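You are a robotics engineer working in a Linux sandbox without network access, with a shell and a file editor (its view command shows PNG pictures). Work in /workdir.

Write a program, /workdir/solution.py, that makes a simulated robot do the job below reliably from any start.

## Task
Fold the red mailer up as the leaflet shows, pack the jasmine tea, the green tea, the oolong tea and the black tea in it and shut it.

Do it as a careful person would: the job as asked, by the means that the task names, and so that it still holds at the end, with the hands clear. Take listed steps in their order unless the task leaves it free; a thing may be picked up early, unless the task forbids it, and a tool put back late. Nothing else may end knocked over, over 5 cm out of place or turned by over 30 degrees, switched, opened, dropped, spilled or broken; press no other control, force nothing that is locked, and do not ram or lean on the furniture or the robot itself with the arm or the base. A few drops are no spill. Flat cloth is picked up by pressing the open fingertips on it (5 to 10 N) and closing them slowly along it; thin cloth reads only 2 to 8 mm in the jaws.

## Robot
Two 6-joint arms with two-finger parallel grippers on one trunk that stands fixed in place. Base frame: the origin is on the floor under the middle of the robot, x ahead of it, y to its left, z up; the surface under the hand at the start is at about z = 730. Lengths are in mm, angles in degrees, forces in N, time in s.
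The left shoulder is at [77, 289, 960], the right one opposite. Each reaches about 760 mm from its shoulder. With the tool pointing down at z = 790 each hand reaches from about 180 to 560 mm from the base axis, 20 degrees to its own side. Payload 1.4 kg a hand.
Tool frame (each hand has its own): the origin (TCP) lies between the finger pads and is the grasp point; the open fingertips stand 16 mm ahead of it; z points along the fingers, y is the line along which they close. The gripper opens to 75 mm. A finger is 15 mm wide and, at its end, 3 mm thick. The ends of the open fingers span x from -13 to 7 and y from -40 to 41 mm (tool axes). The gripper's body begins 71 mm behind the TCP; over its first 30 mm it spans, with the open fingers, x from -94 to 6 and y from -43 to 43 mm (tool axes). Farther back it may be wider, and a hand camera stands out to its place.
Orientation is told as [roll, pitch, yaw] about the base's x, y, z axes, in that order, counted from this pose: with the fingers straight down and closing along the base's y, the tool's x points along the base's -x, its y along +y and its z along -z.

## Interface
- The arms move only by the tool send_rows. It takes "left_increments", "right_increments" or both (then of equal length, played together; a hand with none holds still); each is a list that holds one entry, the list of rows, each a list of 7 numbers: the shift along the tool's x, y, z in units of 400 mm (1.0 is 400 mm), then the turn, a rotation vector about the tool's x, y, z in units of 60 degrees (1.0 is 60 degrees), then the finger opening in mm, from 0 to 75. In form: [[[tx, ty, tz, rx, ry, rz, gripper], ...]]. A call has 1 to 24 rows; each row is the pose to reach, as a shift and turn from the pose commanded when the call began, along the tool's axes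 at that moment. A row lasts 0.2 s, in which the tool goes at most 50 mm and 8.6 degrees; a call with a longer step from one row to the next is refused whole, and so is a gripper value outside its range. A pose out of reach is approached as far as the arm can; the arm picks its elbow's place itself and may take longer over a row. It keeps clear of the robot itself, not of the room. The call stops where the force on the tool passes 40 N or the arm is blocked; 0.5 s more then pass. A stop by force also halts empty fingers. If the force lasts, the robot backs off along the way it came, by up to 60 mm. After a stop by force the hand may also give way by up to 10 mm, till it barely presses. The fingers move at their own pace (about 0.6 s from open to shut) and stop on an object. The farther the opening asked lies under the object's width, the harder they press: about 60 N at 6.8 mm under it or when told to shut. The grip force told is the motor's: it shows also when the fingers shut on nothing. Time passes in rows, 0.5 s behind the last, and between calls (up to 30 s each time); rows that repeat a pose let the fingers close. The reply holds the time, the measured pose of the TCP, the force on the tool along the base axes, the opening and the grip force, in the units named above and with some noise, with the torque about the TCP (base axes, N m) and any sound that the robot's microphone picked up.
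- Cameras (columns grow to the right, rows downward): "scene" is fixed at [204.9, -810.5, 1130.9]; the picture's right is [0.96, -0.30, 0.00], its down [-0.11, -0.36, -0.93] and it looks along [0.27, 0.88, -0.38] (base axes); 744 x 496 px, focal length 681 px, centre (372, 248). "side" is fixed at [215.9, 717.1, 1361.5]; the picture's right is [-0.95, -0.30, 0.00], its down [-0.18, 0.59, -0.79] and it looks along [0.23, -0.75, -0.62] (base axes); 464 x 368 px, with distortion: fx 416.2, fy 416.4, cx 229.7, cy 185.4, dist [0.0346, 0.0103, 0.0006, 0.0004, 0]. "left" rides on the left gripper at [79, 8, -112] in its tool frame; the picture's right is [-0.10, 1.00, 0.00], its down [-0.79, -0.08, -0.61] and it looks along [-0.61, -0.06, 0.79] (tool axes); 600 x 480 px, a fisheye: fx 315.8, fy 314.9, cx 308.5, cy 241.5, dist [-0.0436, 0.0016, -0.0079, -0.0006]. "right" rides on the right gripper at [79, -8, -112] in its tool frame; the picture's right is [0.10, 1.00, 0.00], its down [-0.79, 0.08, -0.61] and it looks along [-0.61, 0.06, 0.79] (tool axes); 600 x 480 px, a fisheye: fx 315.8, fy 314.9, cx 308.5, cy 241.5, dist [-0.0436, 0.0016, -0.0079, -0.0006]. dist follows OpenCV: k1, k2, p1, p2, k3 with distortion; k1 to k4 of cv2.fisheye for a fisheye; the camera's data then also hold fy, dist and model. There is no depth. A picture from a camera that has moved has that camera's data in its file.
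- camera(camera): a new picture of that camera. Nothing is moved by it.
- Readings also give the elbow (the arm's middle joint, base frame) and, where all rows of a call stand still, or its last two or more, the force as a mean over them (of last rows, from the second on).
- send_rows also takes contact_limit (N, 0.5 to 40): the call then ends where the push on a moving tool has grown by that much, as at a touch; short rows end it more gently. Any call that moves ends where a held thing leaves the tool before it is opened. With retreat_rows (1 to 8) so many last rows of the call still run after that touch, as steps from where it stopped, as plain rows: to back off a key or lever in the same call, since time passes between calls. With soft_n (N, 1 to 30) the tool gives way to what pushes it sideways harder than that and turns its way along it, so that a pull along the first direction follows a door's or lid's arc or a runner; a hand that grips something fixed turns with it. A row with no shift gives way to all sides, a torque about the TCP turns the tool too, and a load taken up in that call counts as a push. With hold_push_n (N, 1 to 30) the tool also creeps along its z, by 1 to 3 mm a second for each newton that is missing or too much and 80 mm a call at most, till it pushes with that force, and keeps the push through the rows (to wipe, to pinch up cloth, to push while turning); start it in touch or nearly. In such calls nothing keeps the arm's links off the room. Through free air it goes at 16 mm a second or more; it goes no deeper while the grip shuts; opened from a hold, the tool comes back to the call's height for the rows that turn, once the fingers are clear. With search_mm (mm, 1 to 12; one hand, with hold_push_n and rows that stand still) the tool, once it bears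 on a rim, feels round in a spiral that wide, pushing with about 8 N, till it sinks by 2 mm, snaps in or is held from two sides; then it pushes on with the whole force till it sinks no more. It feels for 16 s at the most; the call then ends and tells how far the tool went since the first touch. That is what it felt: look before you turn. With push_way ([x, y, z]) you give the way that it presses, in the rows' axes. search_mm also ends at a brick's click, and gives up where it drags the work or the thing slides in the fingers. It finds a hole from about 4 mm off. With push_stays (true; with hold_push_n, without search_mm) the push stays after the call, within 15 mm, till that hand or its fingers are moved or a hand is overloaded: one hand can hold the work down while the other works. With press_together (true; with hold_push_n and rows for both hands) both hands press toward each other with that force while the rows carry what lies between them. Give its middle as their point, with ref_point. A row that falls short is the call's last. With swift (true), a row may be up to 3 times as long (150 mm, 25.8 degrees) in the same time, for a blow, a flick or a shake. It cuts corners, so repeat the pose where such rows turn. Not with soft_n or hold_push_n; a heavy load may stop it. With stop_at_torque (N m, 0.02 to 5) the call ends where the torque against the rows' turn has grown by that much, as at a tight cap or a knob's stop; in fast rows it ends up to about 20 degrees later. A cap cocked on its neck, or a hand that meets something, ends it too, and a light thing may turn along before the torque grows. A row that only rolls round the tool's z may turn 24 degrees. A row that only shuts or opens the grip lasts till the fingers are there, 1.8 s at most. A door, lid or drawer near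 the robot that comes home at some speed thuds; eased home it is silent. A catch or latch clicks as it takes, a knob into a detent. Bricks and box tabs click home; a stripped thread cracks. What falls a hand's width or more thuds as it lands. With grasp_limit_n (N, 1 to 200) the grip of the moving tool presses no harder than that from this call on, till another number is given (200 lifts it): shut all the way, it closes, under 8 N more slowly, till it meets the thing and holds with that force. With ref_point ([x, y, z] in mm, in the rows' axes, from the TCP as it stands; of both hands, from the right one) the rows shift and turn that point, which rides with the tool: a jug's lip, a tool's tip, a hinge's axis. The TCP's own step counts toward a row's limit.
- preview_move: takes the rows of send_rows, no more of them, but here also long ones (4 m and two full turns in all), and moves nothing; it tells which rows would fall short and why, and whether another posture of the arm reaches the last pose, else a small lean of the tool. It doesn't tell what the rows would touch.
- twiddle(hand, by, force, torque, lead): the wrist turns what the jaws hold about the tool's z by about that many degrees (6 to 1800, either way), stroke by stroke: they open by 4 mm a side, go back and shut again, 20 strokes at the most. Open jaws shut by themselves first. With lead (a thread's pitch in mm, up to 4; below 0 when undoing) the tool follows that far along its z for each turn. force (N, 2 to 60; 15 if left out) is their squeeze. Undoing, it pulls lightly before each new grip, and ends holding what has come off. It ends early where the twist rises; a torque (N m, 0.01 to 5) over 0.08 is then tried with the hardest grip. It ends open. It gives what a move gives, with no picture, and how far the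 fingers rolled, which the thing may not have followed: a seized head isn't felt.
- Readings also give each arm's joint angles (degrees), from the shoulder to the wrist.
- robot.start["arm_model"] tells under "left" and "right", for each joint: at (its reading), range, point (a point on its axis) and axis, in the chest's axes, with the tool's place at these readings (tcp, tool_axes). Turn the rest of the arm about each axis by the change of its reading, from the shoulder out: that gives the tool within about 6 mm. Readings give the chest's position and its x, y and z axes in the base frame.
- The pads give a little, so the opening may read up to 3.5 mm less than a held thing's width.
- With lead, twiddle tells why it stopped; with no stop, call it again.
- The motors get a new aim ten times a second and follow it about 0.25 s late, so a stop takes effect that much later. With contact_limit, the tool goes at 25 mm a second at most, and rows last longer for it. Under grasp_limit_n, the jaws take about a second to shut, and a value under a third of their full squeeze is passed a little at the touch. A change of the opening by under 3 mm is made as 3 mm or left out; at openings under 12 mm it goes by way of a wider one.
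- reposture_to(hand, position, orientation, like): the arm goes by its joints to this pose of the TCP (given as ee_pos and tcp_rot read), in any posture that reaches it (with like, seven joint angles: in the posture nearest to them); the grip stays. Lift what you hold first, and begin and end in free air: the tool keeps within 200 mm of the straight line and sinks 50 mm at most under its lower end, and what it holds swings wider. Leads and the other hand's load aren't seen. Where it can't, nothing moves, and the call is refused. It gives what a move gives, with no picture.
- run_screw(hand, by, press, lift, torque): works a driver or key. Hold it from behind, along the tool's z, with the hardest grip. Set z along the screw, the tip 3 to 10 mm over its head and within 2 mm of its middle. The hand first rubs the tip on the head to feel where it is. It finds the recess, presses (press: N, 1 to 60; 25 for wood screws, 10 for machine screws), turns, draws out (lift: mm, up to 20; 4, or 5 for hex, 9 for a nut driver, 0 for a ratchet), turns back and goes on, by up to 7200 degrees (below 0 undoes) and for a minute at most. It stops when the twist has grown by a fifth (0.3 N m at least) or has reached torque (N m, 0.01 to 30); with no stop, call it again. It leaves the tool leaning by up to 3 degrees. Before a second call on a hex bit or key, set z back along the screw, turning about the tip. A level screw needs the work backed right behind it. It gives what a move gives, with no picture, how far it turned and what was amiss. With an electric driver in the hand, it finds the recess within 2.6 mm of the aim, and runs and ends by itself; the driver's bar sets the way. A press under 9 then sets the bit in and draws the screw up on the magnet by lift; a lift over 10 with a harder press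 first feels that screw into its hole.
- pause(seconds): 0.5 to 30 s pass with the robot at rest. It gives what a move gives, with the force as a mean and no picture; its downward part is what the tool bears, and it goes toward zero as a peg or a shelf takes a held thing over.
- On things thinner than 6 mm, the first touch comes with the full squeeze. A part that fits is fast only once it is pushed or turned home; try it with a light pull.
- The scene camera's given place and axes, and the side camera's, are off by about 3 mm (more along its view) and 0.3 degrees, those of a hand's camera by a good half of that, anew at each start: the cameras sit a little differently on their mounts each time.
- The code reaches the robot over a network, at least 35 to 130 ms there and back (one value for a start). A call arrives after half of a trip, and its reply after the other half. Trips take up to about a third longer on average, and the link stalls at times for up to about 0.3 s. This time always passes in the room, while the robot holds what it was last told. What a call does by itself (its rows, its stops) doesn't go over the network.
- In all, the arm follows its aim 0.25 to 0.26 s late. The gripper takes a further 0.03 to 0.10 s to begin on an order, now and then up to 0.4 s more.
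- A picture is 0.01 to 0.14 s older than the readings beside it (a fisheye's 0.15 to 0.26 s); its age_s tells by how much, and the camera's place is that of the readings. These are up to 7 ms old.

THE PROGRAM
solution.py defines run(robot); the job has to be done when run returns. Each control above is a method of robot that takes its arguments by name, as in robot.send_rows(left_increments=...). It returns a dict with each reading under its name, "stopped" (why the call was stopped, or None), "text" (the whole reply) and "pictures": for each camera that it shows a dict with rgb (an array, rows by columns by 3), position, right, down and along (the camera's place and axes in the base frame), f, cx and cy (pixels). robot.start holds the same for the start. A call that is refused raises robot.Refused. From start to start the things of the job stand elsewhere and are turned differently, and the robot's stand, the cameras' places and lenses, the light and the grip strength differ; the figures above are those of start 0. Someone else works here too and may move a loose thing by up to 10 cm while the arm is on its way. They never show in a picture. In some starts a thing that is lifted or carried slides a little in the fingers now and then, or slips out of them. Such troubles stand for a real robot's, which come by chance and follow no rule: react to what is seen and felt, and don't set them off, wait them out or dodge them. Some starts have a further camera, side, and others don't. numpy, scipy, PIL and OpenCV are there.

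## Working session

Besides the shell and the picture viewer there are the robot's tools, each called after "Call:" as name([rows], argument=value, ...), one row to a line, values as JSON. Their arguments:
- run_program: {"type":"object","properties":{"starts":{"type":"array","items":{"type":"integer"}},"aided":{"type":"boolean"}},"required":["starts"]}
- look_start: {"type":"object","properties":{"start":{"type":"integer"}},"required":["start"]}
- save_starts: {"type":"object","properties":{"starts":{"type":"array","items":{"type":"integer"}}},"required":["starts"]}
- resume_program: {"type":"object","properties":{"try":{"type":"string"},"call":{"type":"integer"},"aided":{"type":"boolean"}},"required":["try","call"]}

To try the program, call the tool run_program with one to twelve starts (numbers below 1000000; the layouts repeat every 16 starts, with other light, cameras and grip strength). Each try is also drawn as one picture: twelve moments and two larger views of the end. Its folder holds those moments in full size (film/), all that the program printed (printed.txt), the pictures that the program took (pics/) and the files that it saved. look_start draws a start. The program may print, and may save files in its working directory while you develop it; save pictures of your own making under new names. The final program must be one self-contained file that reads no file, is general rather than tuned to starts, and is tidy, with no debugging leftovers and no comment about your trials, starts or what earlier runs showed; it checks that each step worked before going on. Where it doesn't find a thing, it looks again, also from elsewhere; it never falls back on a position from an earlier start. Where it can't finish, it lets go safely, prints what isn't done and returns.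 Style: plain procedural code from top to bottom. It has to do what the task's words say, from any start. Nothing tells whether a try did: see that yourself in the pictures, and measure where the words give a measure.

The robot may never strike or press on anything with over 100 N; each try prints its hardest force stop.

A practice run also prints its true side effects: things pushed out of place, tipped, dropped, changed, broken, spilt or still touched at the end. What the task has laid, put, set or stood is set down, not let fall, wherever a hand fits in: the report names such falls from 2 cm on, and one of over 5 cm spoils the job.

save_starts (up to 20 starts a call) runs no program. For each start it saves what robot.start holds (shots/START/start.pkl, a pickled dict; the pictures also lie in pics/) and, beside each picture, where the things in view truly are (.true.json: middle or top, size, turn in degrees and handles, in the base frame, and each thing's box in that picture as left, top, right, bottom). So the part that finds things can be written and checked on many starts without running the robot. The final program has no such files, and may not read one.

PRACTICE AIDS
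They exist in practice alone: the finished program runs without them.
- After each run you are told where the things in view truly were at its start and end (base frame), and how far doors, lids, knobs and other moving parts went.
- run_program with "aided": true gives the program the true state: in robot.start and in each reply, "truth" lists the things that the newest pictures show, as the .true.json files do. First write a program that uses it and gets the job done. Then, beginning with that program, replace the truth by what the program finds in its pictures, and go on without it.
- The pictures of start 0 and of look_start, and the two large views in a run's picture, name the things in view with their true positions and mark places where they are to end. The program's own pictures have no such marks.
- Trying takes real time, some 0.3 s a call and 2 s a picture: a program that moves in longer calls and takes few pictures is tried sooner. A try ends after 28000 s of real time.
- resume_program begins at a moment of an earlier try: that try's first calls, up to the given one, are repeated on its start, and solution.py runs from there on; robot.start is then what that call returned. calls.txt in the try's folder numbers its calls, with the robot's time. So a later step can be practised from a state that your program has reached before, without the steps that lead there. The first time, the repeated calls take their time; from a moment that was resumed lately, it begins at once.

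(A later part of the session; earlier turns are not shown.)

```bash
cd /workdir; ls -R runs/003_start0 | head -60; cut -c1-250 runs/003_start0/printed.txt | head -70; head -c 1500 runs/003_start0/calls.txt
```

```text
runs/003_start0:
calls.txt
film
film.png
log.pkl
pics
printed.txt
solution.py

runs/003_start0/film:
00_0s.png
01_0s.png
02_2s.png
03_2s.png
04_7s.png
05_7s.png
06_12s.png
07_12s.png
08_15s.png
09_15s.png
10_18s.png
11_18s.png

runs/003_start0/pics:
000_left.json
000_left.png
000_right.json
000_right.png
000_scene.json
000_scene.png
000_side.json
000_side.png
002_right.json
002_right.png
003_scene.json
003_scene.png
005_right.json
005_right.png
007_right.json
007_right.png
009_right.json
009_right.png
010_scene.json
010_scene.png
023_right.json
023_right.png
024_scene.json
024_scene.png
/workdir/runs/003_start0
clock: 1.6
left_ee_pos: [327.3, 289.2, 958.0]
left_tcp_rot: [0.1, 1.3, 1.9]
left_wrist_force: [6.0, 0.1, 1.2]
left_ft_torque: [-0.03, 0.09, 0.07]
left_finger_gap: 75.0
left_gripper_force: 0.0
left_joint angles: [1.7, 10.0, 0.0, 98.9, 72.4, 90.1, 3.6]
left_elbow: [126.0, 298.0, 1220.0]
right_ee_pos: [391.2, -56.6, 972.4]
right_tcp_rot: [2.2, -1.4, 1.1]
right_wrist_force: [-6.2, -5.0, -2.7]
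right_ft_torque: [0.08, -0.05, 0.08]
right_finger_gap: 75.0
right_gripper_force: 0.0
right_joint angles: [32.7, 40.4, 0.0, 51.4, 85.9, 88.9, 31.6]
right_elbow: [221.1, -197.0, 1161.1]
right hand out of reach, approached as far as the arm can: row 5 (row 5: joint 4 at its end (1 is at the shoulder); short by 11.0 mm and 0.0 degrees)
left joints allow a turn about the tool's z of: [120.0, -120.0]
right joints allow a turn about the tool's z of: [80.0, -10.0]
chest position: [0.3, -0.3, 960.0]
chest axes: [[1.0, 0.0001, 0.0], [-0.0001, 1.0, 0.0], [0.0, 0.0, 1.0]]
dict_keys(['stopped', 'text', 'clock', 'left_ee_pos', 'left_tcp_rot', 'left_wrist_force', 'left_ft_torque', 'left_finger_gap', 'left_gripper_force', 'left_joint angles', 'left_elbow', 'right_ee_pos', 'right_tcp_rot', 'right_wrist_force', 'right_ft_to
[]
a left t 1.6 pos [327.3, 289.2, 958.0] err [ -2.7 -40.8  -2. ] [0.1 1.3 1.9] F [6.0, 0.1, 1.2] gap 75.0 
a right t 1.6 pos [391.2, -56.6, 972.4] err [ -8.8 -36.6  -7.6] [ 2.2 -1.4  1.1] F [-6.2, -5.0, -2.7] gap 75.0 
taken
dict_keys(['stopped', 'text', 'taken', 'truth', 'pictures'])
[{'name': 'red mailer', 'centre': [413.0, -2.0, 731.0], 'size': [184.0, 112.0, 2.0], 'yaw': -88.0, 'tilt': 0, 'foot_top_z': [730.0, 732.0]}, {'name': 'jasmine tea', 'centre': [325.0, 313.0, 740.0], 'size': [46.0, 70.0, 20.0], 'yaw': -120.0, 'tilt': 0
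b left t 2.9 pos [327.8, 291.3, 958.0] err [ -2.2 -38.7  -2. ] [0.1 1.2 0.4] F [6.1, -0.9, 1.1] gap 75.0 
b right t 2.9 pos [457.1, -51.5, 889.6] err [-12.9 -31.5 -10.4] [ 1.4 -0.8 -0.7] F [-8.0, -3.2, -2.6] gap 75.0 
c left t 4.1 pos [327.8, 291.3, 958.0] err [ -2.2 -38.7  -2. ] [0.1 1.1 0.4] F [5.4, -0.2, 1.2] gap 75.0 
c right t 4.1 pos [378.3, -64.0, 811.8] err [-21.7 -44.  -18.2] [-1.1  3.4  0.9] F [6.4, 3.6, -2.9] gap 75.0 
d left t 6.5 pos [327.7, 291.4, 957.9] err [ -2.3 -38.6  -2.1] [0.1 1.1 0.4] F [5.8, -0.5, 1.5] gap 75.0 
d right t 6.5 pos [284.0, -363.5, 774.8] err [-16.  -33.5 -15.2] [ 0.2  1.9 -1.9] F [4.9, -1.3, -3.1] gap 0.0 
d left t 7.6 pos [327.6, 291.4, 957.9] err [ -2.4 -38.6  -2.1] [0.1 1.1 0.4] F [5.0, -0.9, 1.7] gap 75.0 
d right t 7.6 pos [309.1, -369.4, 750.5] err [-20.9 -39.4  -9.5] [ 0.   0.9 -0.2] F [-4.4, -0.3, 1.3] gap 0.0 
752 right t 8.4 pos [310.8, -369.5, 745.0] err [-19.2 -39.5  -7. ] [ 0.   0.8 -0.1] F [-4.9, -1.2, 5.2] gap 0.0 
750 right t 9.1 pos [310.8, -369.5, 744.8] err [-19.2 -39.5  -5.2] [ 0.   0.9 -0.1] F [-5.6, -0.7, 5.9] gap 0.0 
748 right t 9.9 pos [310.8, -369.5, 744.7] err [-19.2 -39.5  -3.3] [ 0.   1.  -0.1] F [-5.3, -1.0, 7.6] gap 0.0 
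746 right t 10.7 pos [310.8, -369.6, 744.6] err [-19.2 -39.6  -1.4] [ 0.   1.1 -0.1] F [-4.9, -0.3, 9.4] gap 0.0 
744 right t 11.4 pos [310.9, -369.3, 744.3] err [-19.1 -39.3   0.3] [ 0.   1.1 -0.1] F [-5.0, -0.1, 11.8] gap 0.0 
742 right t 12.2 pos [310.9, -369.3, 744.2] err [-19.1 -39.3   2.2] [ 0.   1.1 -0.1] F [-5.0, -0.5, 13.7] gap 0.0 
740 right t 12.9 pos [310.9, -369.3, 744.1] err [-19.1 -39.3   4.1] [ 0.   1.2 -0.1] F [-5.9, 0.0, 14.3] gap 0.0 
737 right t 13.7 pos [310.9, -369.4, 743.9] err [-19.1 -39.4   6.9] [ 0.   1.4 -0.1] F [-5.2, -0.5, 16.8] gap 0.0 
734 right t 14.5 pos [311.0, -369.4, 743.8] err [-19.  -39.4   9.8] [ 0.1  1.6 -0.1] F [-4.8, -0.6, 19.5] gap 0.0 
730 right t 15.2 pos [311.0, -369.5, 743.5] err [-19.  -39.5  13.5] [ 0.1  1.8 -0.1] F [-5.0, -0.3, 23.8] gap 0.0 
up right t 16.1 pos [313.7, -369.7, 749.6] err [-16.3 -39.7 -20.4] [0.  1.2 0. ] F [3.1, -1.7, -4.4] gap 0.0 
touch right t 18.1 pos [319.6, -372.0, 745.6] err [-10.4 -42.   25.6] [-0.5 -0.2 -0.1] F [-0.4, -0.1, 1.6] gap 0.0 stopped in row 7 (right hand): the force on the tool changed by as much as was asked; the commanded pose now lies on the row's line, as
clock: 18.1
left_ee_pos: [326.9, 291.3, 958.0]
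left_tcp_rot: [0.1, 1.3, 0.4]
left_wrist_force: [-0.7, -0.5, 0.2]
left_ft_torque: [0.02, 0.02, -0.02]
left_finger_gap: 75.0
left_gripper_force: 0.1
left_joint angles: [1.6, 9.8, 0.0, 99.1, 72.3, 90.1, 2.0]
left_elbow: [125.1, 298.0, 1220.1]
right_ee_pos: [319.6, -372.0, 745.6]
right_tcp_rot: [-0.5, -0.2, -0.1]
right_wrist_force: [-0.4, -0.1, 1.6]
right_ft_torque: [-0.05, -0.03, 0.0]
right_finger_gap: 0.0
right_gripper_force: 45.5
right_joint angles: [-13.1, 31.2, 0.0, 124.9, 23.5, 90.4, -13.0]
right_elbow: [212.9, -335.9, 1186.2]
right joints allow a turn about the tool's z of: [140.0, -110.0]
chest position: [0.3, -0.2, 960.0]
chest axes: [[1.0, 0.0, 0.0], [0.0, 1.0, -0.0001], [0.0, 0.0001, 1.0]]
1 1.6 s send_rows
2 1.6 s camera
3 1.7 s camera
4 2.9 s send_rows
5 2.9 s camera
6 4.1 s send_rows
7 4.2 s camera
8 6.5 s send_rows
9 6.6 s camera
10 6.6 s camera
11 7.6 s send_rows
12 8.4 s send_rows
13 9.1 s send_rows
14 9.9 s send_rows
15 10.7 s send_rows
16 11.4 s send_rows
17 12.2 s send_rows
18 12.9 s send_rows
19 13.7 s send_rows
20 14.5 s send_rows
21 15.2 s send_rows
22 15.3 s camera
23 15.3 s camera
24 16.1 s send_rows
25 18.1 s send_rows
```

View /workdir/runs/003_start0/film.png

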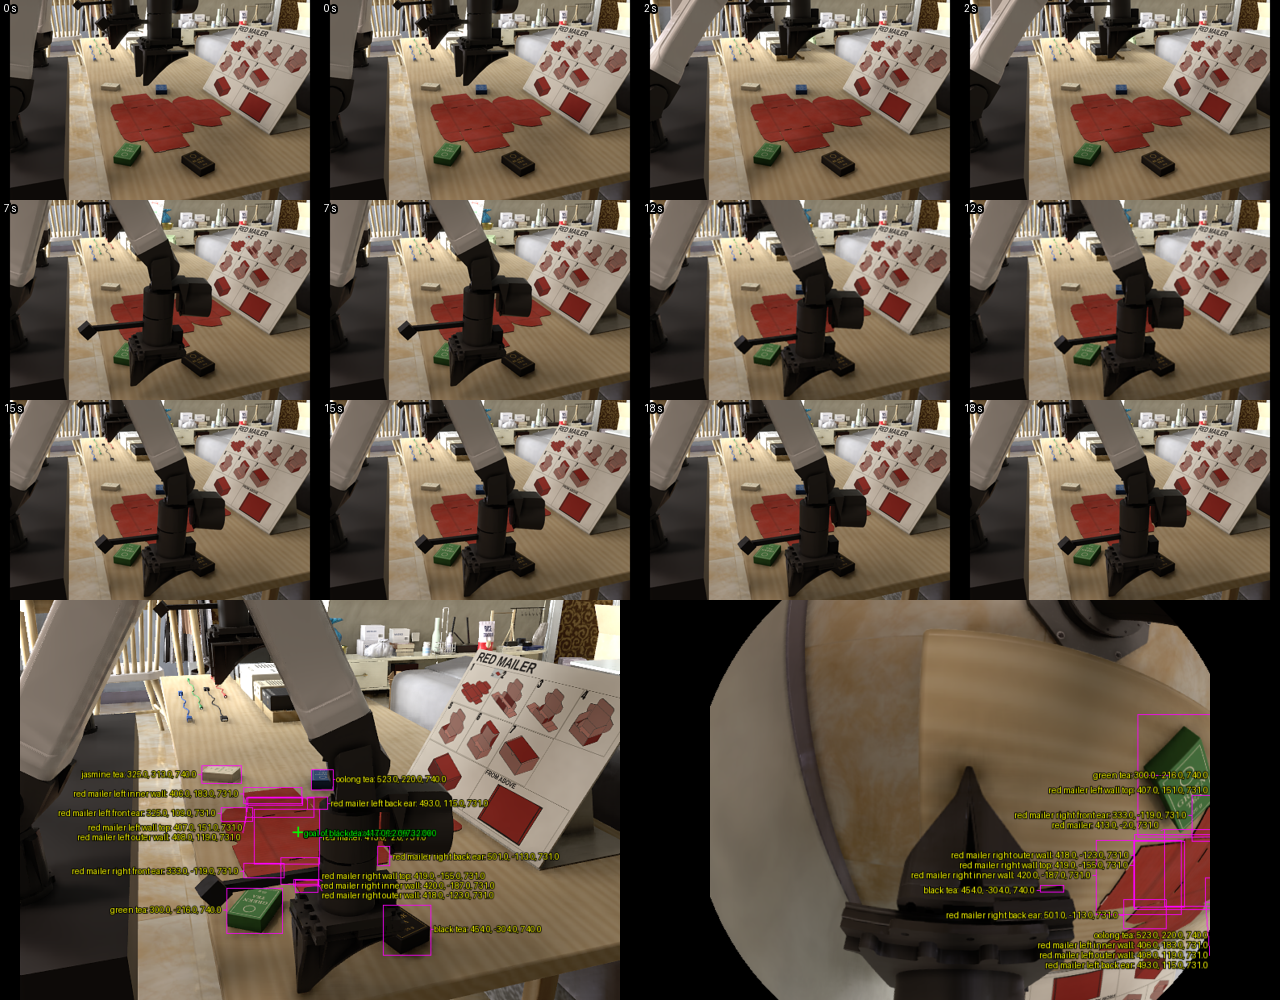

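```bash
cd /workdir; cat > tmp/mont.py <<'E'
import sys,cv2,numpy as np
def mont(files,out,cols=2,w=None,crop=None,scale=1,gamma=None):
    ims=[]
    for f in files:
        im=cv2.imread(f) if isinstance(f,str) else f
        if crop: im=im[crop[1]:crop[3],crop[0]:crop[2]]
        if gamma: im=(255*(im/255.)**gamma).astype(np.uint8)
        if scale!=1: im=cv2.resize(im,None,fx=scale,fy=scale,interpolation=cv2.INTER_CUBIC if scale>1 else cv2.INTER_AREA)
        im=im.copy()
        if isinstance(f,str): cv2.putText(im,f.split('/')[-1][:-4],(3,14),0,.5,(0,255,255),1)
        ims.append(im)
    H=max(i.shape[0] for i in ims);W=max(i.shape[1] for i in ims)
    rows=(len(ims)+cols-1)//cols
    o=np.zeros((H*rows,W*cols,3),np.uint8)
    for k,i in enumerate(ims): o[k//cols*H:k//cols*H+i.shape[0],k%cols*W:k%cols*W+i.shape[1]]=i
    cv2.imwrite(out,o)
if __name__=='__main__':
    import argparse
    a=argparse.ArgumentParser();a.add_argument('f',nargs='+');a.add_argument('-o',default='/workdir/tmp/m.png');a.add_argument('-c',type=int,default=2);a.add_argument('-s',type=float,default=1);a.add_argument('-k',type=int,nargs=4);a.add_argument('-g',type=float)
    a=a.parse_args();mont(a.f,a.o,a.c,crop=a.k,scale=a.s,gamma=a.g)
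E
cd runs/003_start0/pics; python3 /workdir/tmp/mont.py 002_right.png 005_right.png 007_right.png 023_right.png -g 0.7; python3 /workdir/tmp/mont.py /workdir/shots/5/pics/000_scene.png /workdir/shots/7/pics/000_scene.png /workdir/shots/10/pics/000_scene.png /workdir/shots/12/pics/000_scene.png -k 260 0 560 250 -s 2.4 -g 0.5 -o /workdir/tmp/m2.png
```

```text
(no output)
```

View /workdir/tmp/m.png

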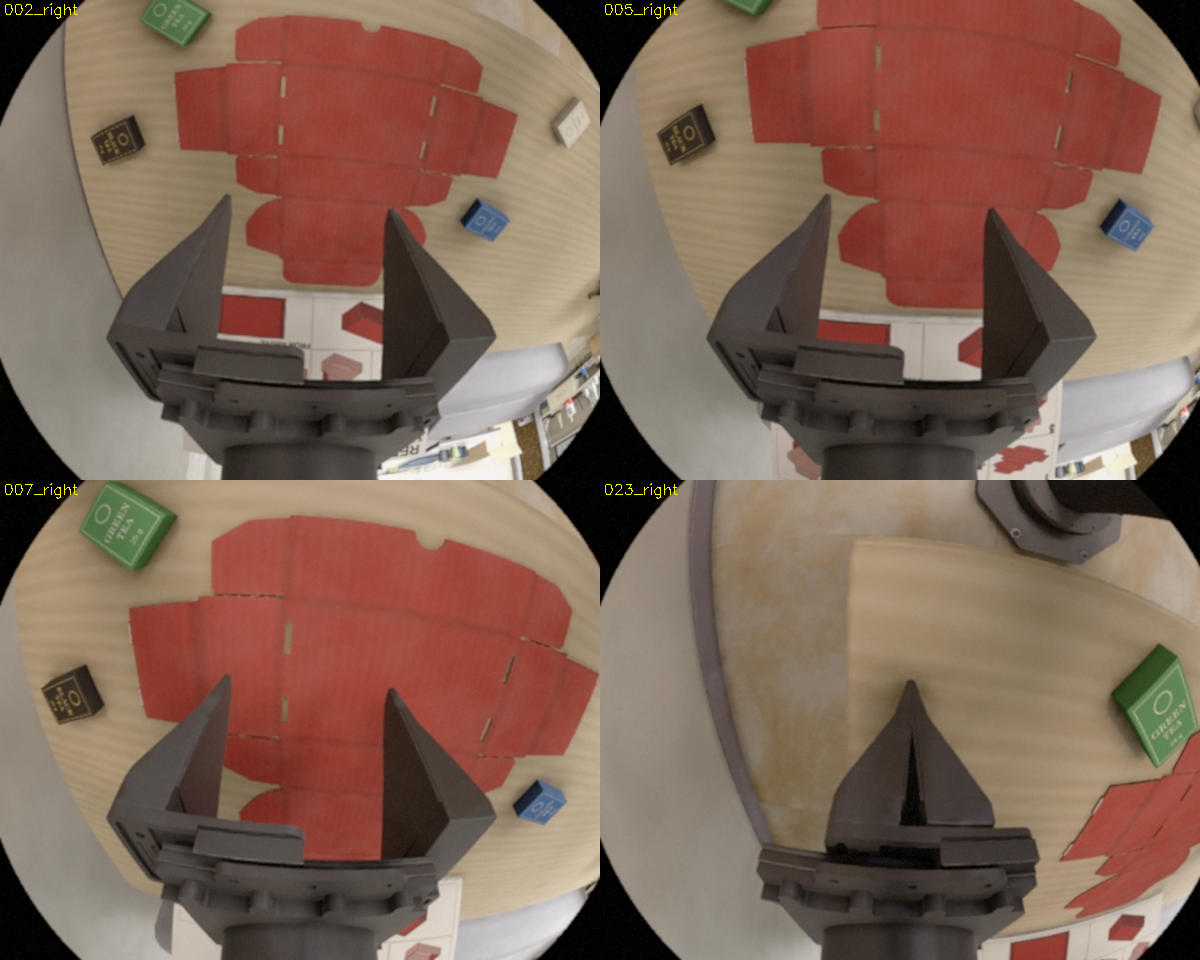

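View /workdir/tmp/m2.png

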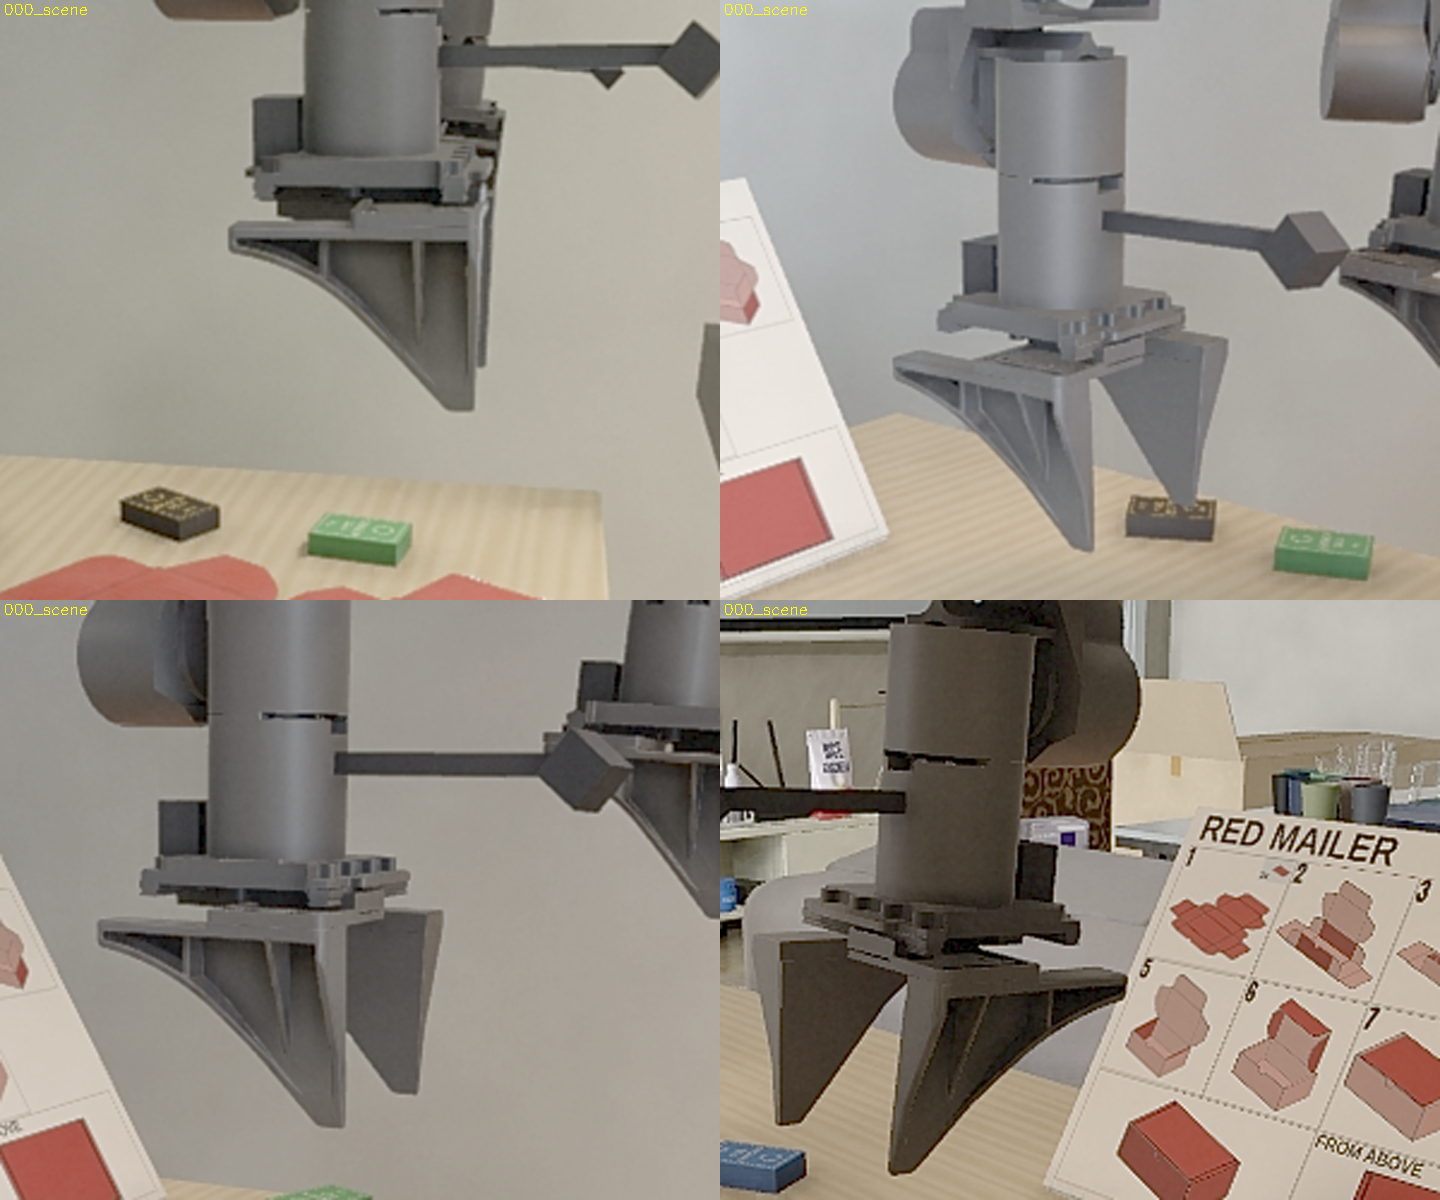

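```bash
cd /workdir; cat > vis0.py <<'E'
import numpy as np, cv2, json
from scipy.spatial.transform import Rotation as Rot
def loadpic(f):
    p=json.load(open(f[:-4]+'.json')); p={k:(np.array(v) if isinstance(v,list) else v) for k,v in p.items()}
    p['rgb']=cv2.imread(f)[:,:,::-1].copy(); return p
def campose(p):
    M=np.eye(4); R=np.stack([p['right'],p['down'],p['along']],1); U,_,V=np.linalg.svd(R); M[:3,:3]=U@V; M[:3,3]=p['position']; return M
def proj(p,C,P):
    Q=(P-C[:3,3])@C[:3,:3]
    fy=p.get('fy',p['f'])
    if p.get('model')=='fisheye':
        r=np.hypot(Q[...,0],Q[...,1])+1e-9; t=np.arctan2(r,Q[...,2]); k=p['dist']; t2=t*t
        d=t*(1+t2*(k[0]+t2*(k[1]+t2*(k[2]+t2*k[3]))))/r
        x,y=Q[...,0]*d,Q[...,1]*d
    else:
        x,y=Q[...,0]/Q[...,2],Q[...,1]/Q[...,2]
        if 'dist' in p:
            k=p['dist']; r2=x*x+y*y; g=1+r2*(k[0]+r2*(k[1]+r2*k[4]))
            x,y=x*g+2*k[2]*x*y+k[3]*(r2+2*x*x),y*g+k[2]*(r2+2*y*y)+2*k[3]*x*y
    return np.stack([p['f']*x+p['cx'],fy*y+p['cy']],-1)
def frame(x,y,h,z=730):
    M=np.eye(4); M[:3,:3]=Rot.from_euler('z',h,degrees=True).as_matrix(); M[:3,3]=x,y,z; return M
def rect(p,C,B,u=(-130,290),v=(-230,230),res=3,w=2):
    uu=np.arange(u[0],u[1],1/res); vv=np.arange(v[0],v[1],1/res)
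    U,V=np.meshgrid(uu,vv,indexing='ij'); P=np.stack([U,V,0*U+w],-1)@B[:3,:3].T+B[:3,3]
    q=proj(p,C,P).astype(np.float32)
    return cv2.remap(p['rgb'],q[...,0],q[...,1],cv2.INTER_CUBIC)
E
cat > tmp/c.py <<'E'
import sys; sys.path.insert(0,'/workdir')
from vis0 import *
from mont import mont
B=frame(413,-2,2.3)
o=[]
for f in ['002_right','005_right','007_right','003_scene']:
    p=loadpic(f'runs/003_start0/pics/{f}.png'); im=rect(p,campose(p),B,res=1.6)[:,:,::-1].copy()
    for u in(-114.5,-56,56,114.7,224): cv2.line(im,(0,int((u+130)*1.6)),(2000,int((u+130)*1.6)),(255,255,0),1)
    for v in(-150.5,-92,92,150.5): cv2.line(im,(int((v+230)*1.6),0),(int((v+230)*1.6),2000),(255,255,0),1)
    o.append(im)
mont(o,'tmp/m.png')
E
python3 tmp/c.py
```

```text
(no output)
```

View /workdir/tmp/m.png

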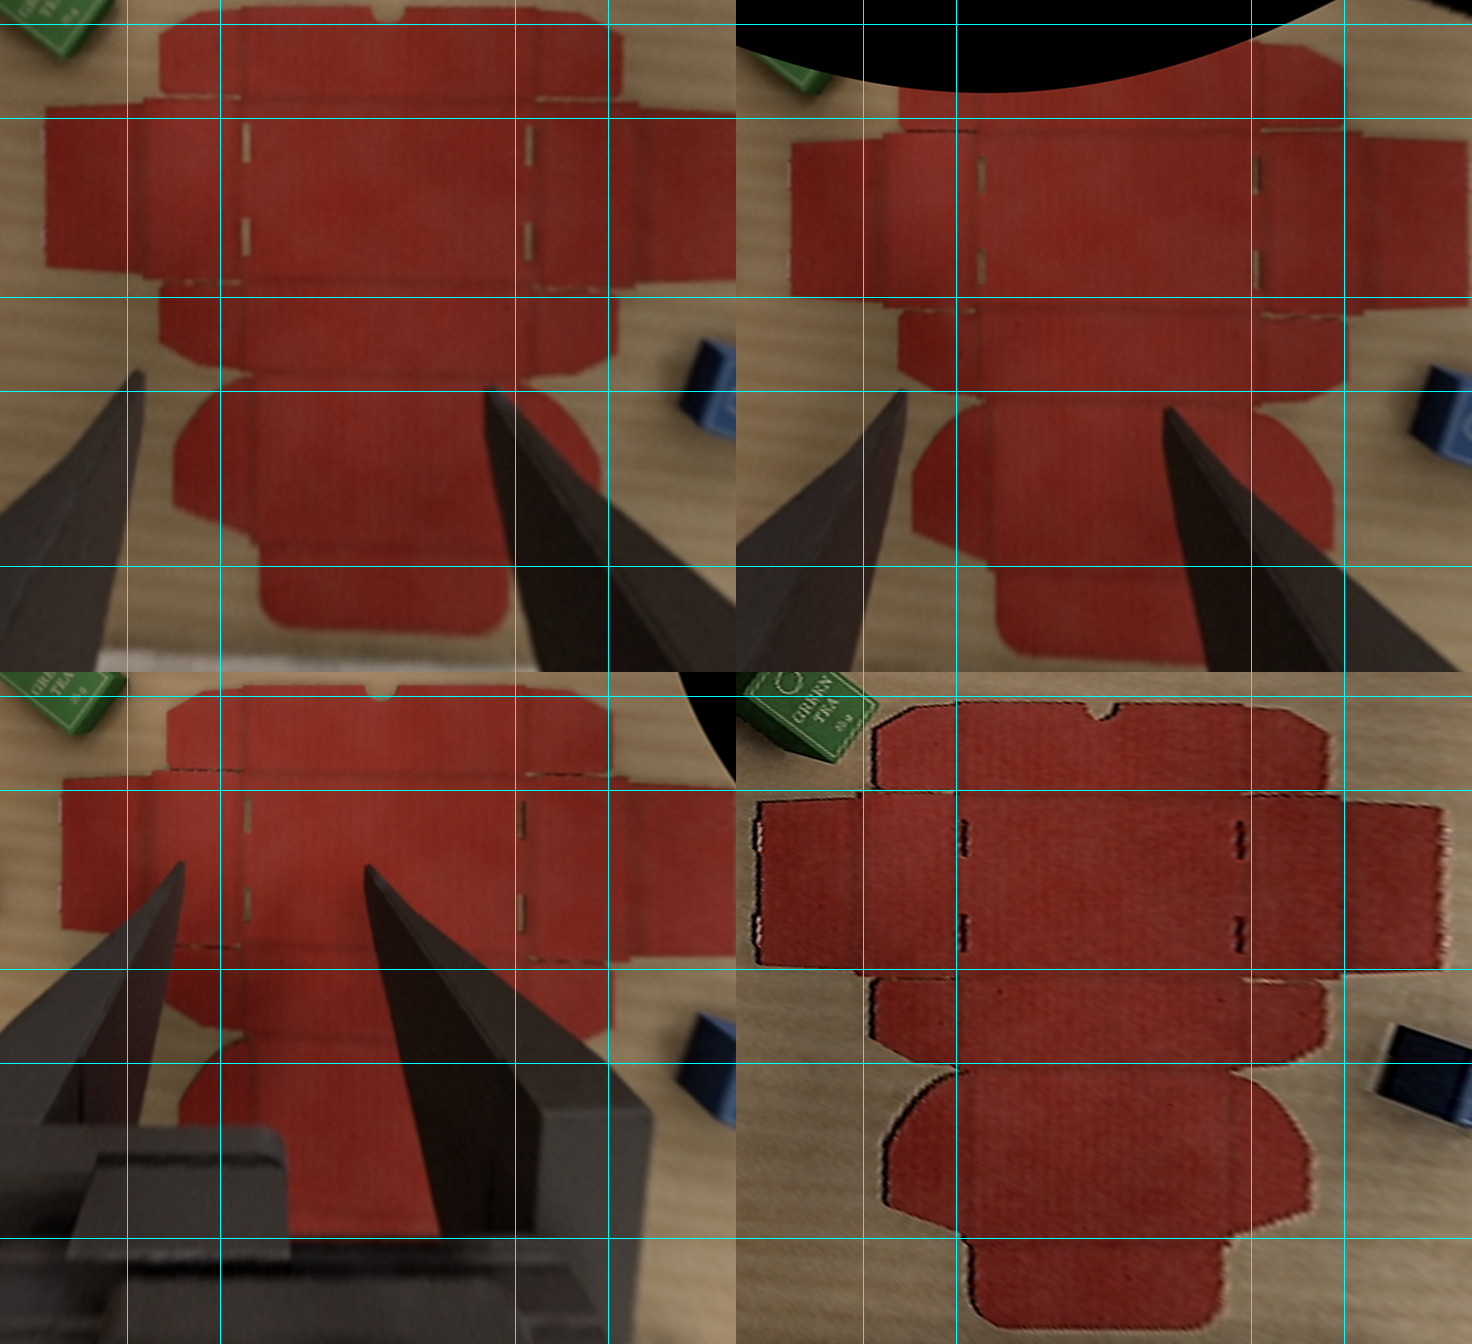

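```bash
cd /workdir; cat >> vis0.py <<'E'
HALF=[(-114.5,10),(-114.5,89),(-113,89),(-112,115),(-99,139),(-57.5,139),None,(-56,140),(-56,150.5),None,(-53,153),(-50,214),(50,214),(53,153),None,(56,150.5),(56,140),None,(57.5,139),(99,139),(112,115),(113.5,92),None,(117,90),(123,102),(140,119),(170,132),(205,132),(221,84),None,(226,79),(260,79),(272,74),(277,62),(277,0)]
def outline(half=HALF,step=4):
    P=[];N=[]
    for sg in(1,-1):
        for a,b in zip(half,half[1:]):
            if a is None or b is None: continue
            a=np.array(a,float);b=np.array(b,float);L=np.linalg.norm(b-a);n=int(L/step)
            if L<4: continue
            d=(b-a)/L
            for t in (np.arange(n)+.5)/n:
                q=a+(b-a)*t; P.append([q[0],sg*q[1],2]); N.append([-d[1],sg*d[0],0])
    return np.array(P),np.array(N)
def redness(p):
    im=p['rgb'].astype(np.float32)
    return im
def sample(im,q):
    q=q.astype(np.float32); return cv2.remap(im,q[...,0],q[...,1],cv2.INTER_LINEAR,borderValue=0)
def find_edges(p,C,P,N,rng):
    im=p['rgb'].astype(np.float32)
    q=proj(p,C,P); tq=proj(p,C,P+np.cross(N,[0,0,1.])*.5)-q; n=np.stack([tq[:,1],-tq[:,0]],1); n/=np.linalg.norm(n,axis=1)[:,None]
    n*=np.sign(((proj(p,C,P+N*.5)-q)*n).sum(1))[:,None]
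    ts=np.arange(-rng-3,rng+3.01,.5)
    S=sample(im,q[:,None]+n[:,None]*ts[None,:,None])
    r=(S[...,0]-S[...,1])/(S[...,0]+S[...,1]+8)
    lin=S[...,1]
    a=r[:,:-12]; b=r[:,12:]; tc=ts[6:-6]
    g=r[:,4:-8]-r[:,8:-4]
    tab=(S[:,12:,0]-S[:,12:,2])/(S[:,12:,0]+S[:,12:,2]+8)
    ok=(a>.3)&(b<.25)&(tab>.1)
    sc=np.where(ok,g,0)*np.exp(-.5*(tc/rng)**2)
    k=sc.argmax(1); i=np.arange(len(P)); good=sc[i,k]>.05
    # half level crossing of green
    off=tc[k].copy()
    for j in np.where(good)[0]:
        seg=lin[j,k[j]:k[j]+13]; m=(seg[0]+seg[-1])/2; c=np.where((seg[:-1]<m)&(seg[1:]>=m))[0]
        if len(c)==0: good[j]=False; continue
        c=c[-1]; off[j]=ts[k[j]+c]+.5*(m-seg[c])/(seg[c+1]-seg[c])
    return q+n*off[:,None],n,good
def bump(C,x):
    D=np.eye(4); D[:3,:3]=Rot.from_rotvec(x[3:]).as_matrix(); D[:3,3]=x[:3]; return C@D
def fit_flat(p,C,rngs=(30,20,12,8,5,3,3),P=None,N=None):
    "C camera in the mailer frame"
    if P is None: P,N=outline()
    C0=C.copy(); x=np.zeros(6); sig=np.array([8,8,8,.06,.06,.06])
    for rng in rngs:
        C=bump(C0,x)
        Pp=P.copy(); Pp[((C[:3,3]-P)*N).sum(1)>0,2]=0.3
        e,n,good=find_edges(p,C,Pp,N,rng)
        f=lambda x:((proj(p,bump(C0,x),Pp[good])-e[good])*n[good]).sum(1)
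        for it in range(4):
            r=f(x); J=np.stack([(f(x+np.eye(6)[k]*sig[k]*1e-3)-r)/1e-3 for k in range(6)],1)
            w=1/(1+(r/(rng/4))**2)/max(rng/4,1)**2
            x=x-sig*np.linalg.solve(J.T@(J*w[:,None])+np.eye(6),J.T@(w*r)+x/sig)
    return bump(C0,x),np.median(abs(r)),good.sum()
E
cat > tmp/c.py <<'E'
import sys; sys.path.insert(0,'/workdir')
from vis0 import *
from mont import mont
np.set_printoptions(precision=1,suppress=True)
acc=[]
fl=[(f'runs/003_start0/pics/{f}.png',0) for f in['002_right','005_right','007_right']]+[(f'shots/{i}/pics/000_{c}.png',i) for i in range(16) for c in('left','right','scene')]
for f,i in fl:
    m=[t for t in json.load(open(f'shots/{i}/pics/000_scene.true.json'))['things'] if t['name']=='red mailer'][0]
    B=frame(*m['centre'][:2],m['yaw']+90)
    p=loadpic(f); C0=np.linalg.inv(B)@campose(p); C,r,n=fit_flat(p,C0)
    print(f,round(r,2),n,(C[:3,3]-C0[:3,3]),Rot.from_matrix(C[:3,:3]@C0[:3,:3].T).as_rotvec(degrees=True))
    if r<.6 and n>200 and 'scene' not in f:
        im=rect(p,C,np.eye(4),res=4).astype(np.float32); t=(im[...,0]-im[...,2])/(im[...,0]+im[...,2]+8)
        im[cv2.erode((t>.13).astype(np.uint8),np.ones((15,15)))==0]=np.nan
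        im=im/np.nanmedian(im[300:700,700:1100,0])*150
        acc.append(im[:,920:].astype(np.float16));acc.append(im[:,920:0:-1].astype(np.float16))
print(len(acc))
s=0;c=0
for a in acc: s=s+np.nan_to_num(a.astype(np.float32)); c=c+~np.isnan(a)
o=np.clip(s/np.maximum(c,1)*1.2,0,255).astype(np.uint8)[:,:,::-1].copy()
cv2.imwrite('tmp/avg.png',o)
E
python3 tmp/c.py
```

```text
runs/003_start0/pics/002_right.png 0.43 354 [ 4.5  1.3 -4. ] [-1.9 -1.1 -0. ]
runs/003_start0/pics/005_right.png 0.5 295 [-7.6  0.9  8. ] [-2.3  0.4 -0.2]
runs/003_start0/pics/007_right.png 0.46 247 [11.   0.1 11.3] [-3.   0.8 -0.1]
shots/0/pics/000_left.png 0.43 328 [-6.6 -0.2 -3. ] [-0.2 -3.7 -2.2]
shots/0/pics/000_right.png 0.45 327 [ 1.1  2.5 -0.1] [-2.3  0.5 -0.5]
shots/0/pics/000_scene.png 0.37 368 [-1.6  1.4  1.9] [-0.1  0.   0.1]
shots/1/pics/000_left.png 0.45 337 [-5.5  6.2 -3.4] [ 2.8 -1.3 -4.7]
shots/1/pics/000_right.png 0.47 313 [4.3 2.9 4.5] [-3.3  2.6 -2.9]
shots/1/pics/000_scene.png 0.35 366 [-1.1 -0.3  1. ] [ 0.2  0.  -0.1]
shots/2/pics/000_left.png 0.4 310 [5.2 5.8 1.4] [-0.4  0.9 -1.2]
shots/2/pics/000_right.png 0.45 288 [ 1.7 -2.1  6.1] [-0.9  1.4  2.8]
shots/2/pics/000_scene.png 0.32 367 [-2.1  0.8  1.4] [-0.1  0.1 -0.5]
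shots/3/pics/000_left.png 0.45 333 [ 6.1 11.5  2.9] [ 0.7  3.  -2.7]
shots/3/pics/000_right.png 0.46 333 [ 2.6  0.9 -2.3] [ 0.6  0.9 -1.5]
shots/3/pics/000_scene.png 0.29 370 [ 4.3 -1.1 -0.2] [0.2 0.4 0.1]
shots/4/pics/000_left.png 0.53 334 [-5.9 -3.  -4.3] [ 0.7 -3.  -0.3]
shots/4/pics/000_right.png 0.55 282 [-11.9   8.4  -5.2] [ 0.4 -3.4 -4.2]
shots/4/pics/000_scene.png 0.39 342 [ 1.2  4.4 -0.2] [-0.1 -0.1 -0.6]
shots/5/pics/000_left.png 0.37 325 [2.9 3.  3. ] [ 0.5  1.4 -0.7]
shots/5/pics/000_right.png 0.34 216 [ -6.4 -12.7  -1.4] [ 1.  -4.2  1.7]
shots/5/pics/000_scene.png 0.3 366 [ 3.1 -2.2 -1.2] [ 0.2  0.2 -0.1]
shots/6/pics/000_left.png 0.36 313 [-4.8 -6.7  2.8] [-1.5 -0.3  3.1]
shots/6/pics/000_right.png 0.4 343 [-0.5  0.5 -4. ] [ 1.8 -0.9 -0.4]
shots/6/pics/000_scene.png 0.28 367 [ 1.2 -1.4 -0.5] [ 0.1  0.1 -0.1]
shots/7/pics/000_left.png 0.52 332 [-0.4 -4.1  4. ] [ 1.3 -1.2 -0.1]
shots/7/pics/000_right.png 0.44 307 [10.7  3.6 -3.3] [-1.8  1.3 -2.6]
shots/7/pics/000_scene.png 0.39 369 [ 3.3 -4.5  5.3] [-0.  -0.1 -0.1]
shots/8/pics/000_left.png 0.46 344 [-10.7 -12.8 -11.5] [-1.1 -8.7  3.8]
shots/8/pics/000_right.png 0.46 308 [-1.  -6.2 -2.5] [ 1.2 -0.4  0.9]
shots/8/pics/000_scene.png 0.35 371 [ 5.7 -2.3  0.2] [ 0.1 -0.1  0.1]
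shots/9/pics/000_left.png 0.42 327 [-3.1 -3.2  4. ] [-0.7  0.5  2.5]
shots/9/pics/000_right.png 0.36 320 [-3.1  5.9 -3.3] [-1.2 -1.9  0.7]
shots/9/pics/000_scene.png 0.38 370 [1.3 1.6 3.3] [-0.5  0.1  0.2]
shots/10/pics/000_left.png 0.39 308 [-3.1 -0.5  0.7] [ 0.8 -0.5 -0.7]
shots/10/pics/000_right.png 0.32 338 [-12.4   4.5  -3.8] [ 2.9 -3.4 -0.9]
shots/10/pics/000_scene.png 0.3 358 [-0.7 -3.5  1.2] [-0.1  0.1  0.3]
shots/11/pics/000_left.png 0.39 218 [-3.6 -2.   5. ] [ 1.8  1.8 -0.7]
shots/11/pics/000_right.png 0.46 319 [ 3.3 -0.1 -0.3] [ 0.4  0.8 -1.2]
shots/11/pics/000_scene.png 0.3 355 [-4.1  0.2  3. ] [0.5 0.2 0.3]
shots/12/pics/000_left.png 0.25 358 [ 5.5 -4.5  8.3] [-0.7  3.9  0.8]
shots/12/pics/000_right.png 0.53 310 [10.4 -1.8  9.7] [ 1.3  4.9 -0.5]
shots/12/pics/000_scene.png 0.36 364 [2.2 2.4 0.9] [0.  0.  0.2]
shots/13/pics/000_left.png 0.5 305 [4.2 2.9 8.4] [ 0.2  3.5 -0.1]
shots/13/pics/000_right.png 0.34 329 [-11.8  -3.8  -9.3] [ 3.6 -4.8  0.9]
shots/13/pics/000_scene.png 0.36 367 [ 3.3 -2.6 -0.8] [ 0.2 -0.1  0.1]
shots/14/pics/000_left.png 0.45 333 [-0.6  0.9  1.6] [-0.2  1.   2. ]
shots/14/pics/000_right.png 0.43 306 [-0.6 -3.7  0.9] [1.1 1.6 0.4]
shots/14/pics/000_scene.png 0.34 293 [0.7 3.2 1.6] [ 0.2  0.1 -0.2]
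shots/15/pics/000_left.png 0.43 301 [-0.1  6.6  2. ] [ 0.4  0.9 -1.7]
shots/15/pics/000_right.png 0.37 332 [-0.7  6.1  1.4] [-0.4  3.3 -1.3]
shots/15/pics/000_scene.png 0.4 344 [-6.2  3.5 -1.6] [-0.1 -0.1 -0.5]
70
```

```bash
cd /workdir; cat > tmp/d.py <<'E'
import cv2,numpy as np
o=cv2.imread('tmp/avg.png'); o=np.ascontiguousarray(o.transpose(1,0,2))
o=np.clip(o.astype(int)*1.2,0,255).astype(np.uint8)
for u in range(-120,290,10):
    x=(u+130)*4
    for v in range(0,230,10): cv2.circle(o,(x,v*4),1,(255,255,0) if (u%50 or v%50) else (255,255,255),-1)
    if u%20==0: cv2.putText(o,str(u),(x-12,910),0,.4,(0,0,0),1)
for v in range(0,230,20): cv2.putText(o,str(v),(0,v*4+4),0,.4,(0,0,0),1)
cv2.imwrite('tmp/m.png',o)
E
python3 tmp/d.py
```

```text
(no output)
```

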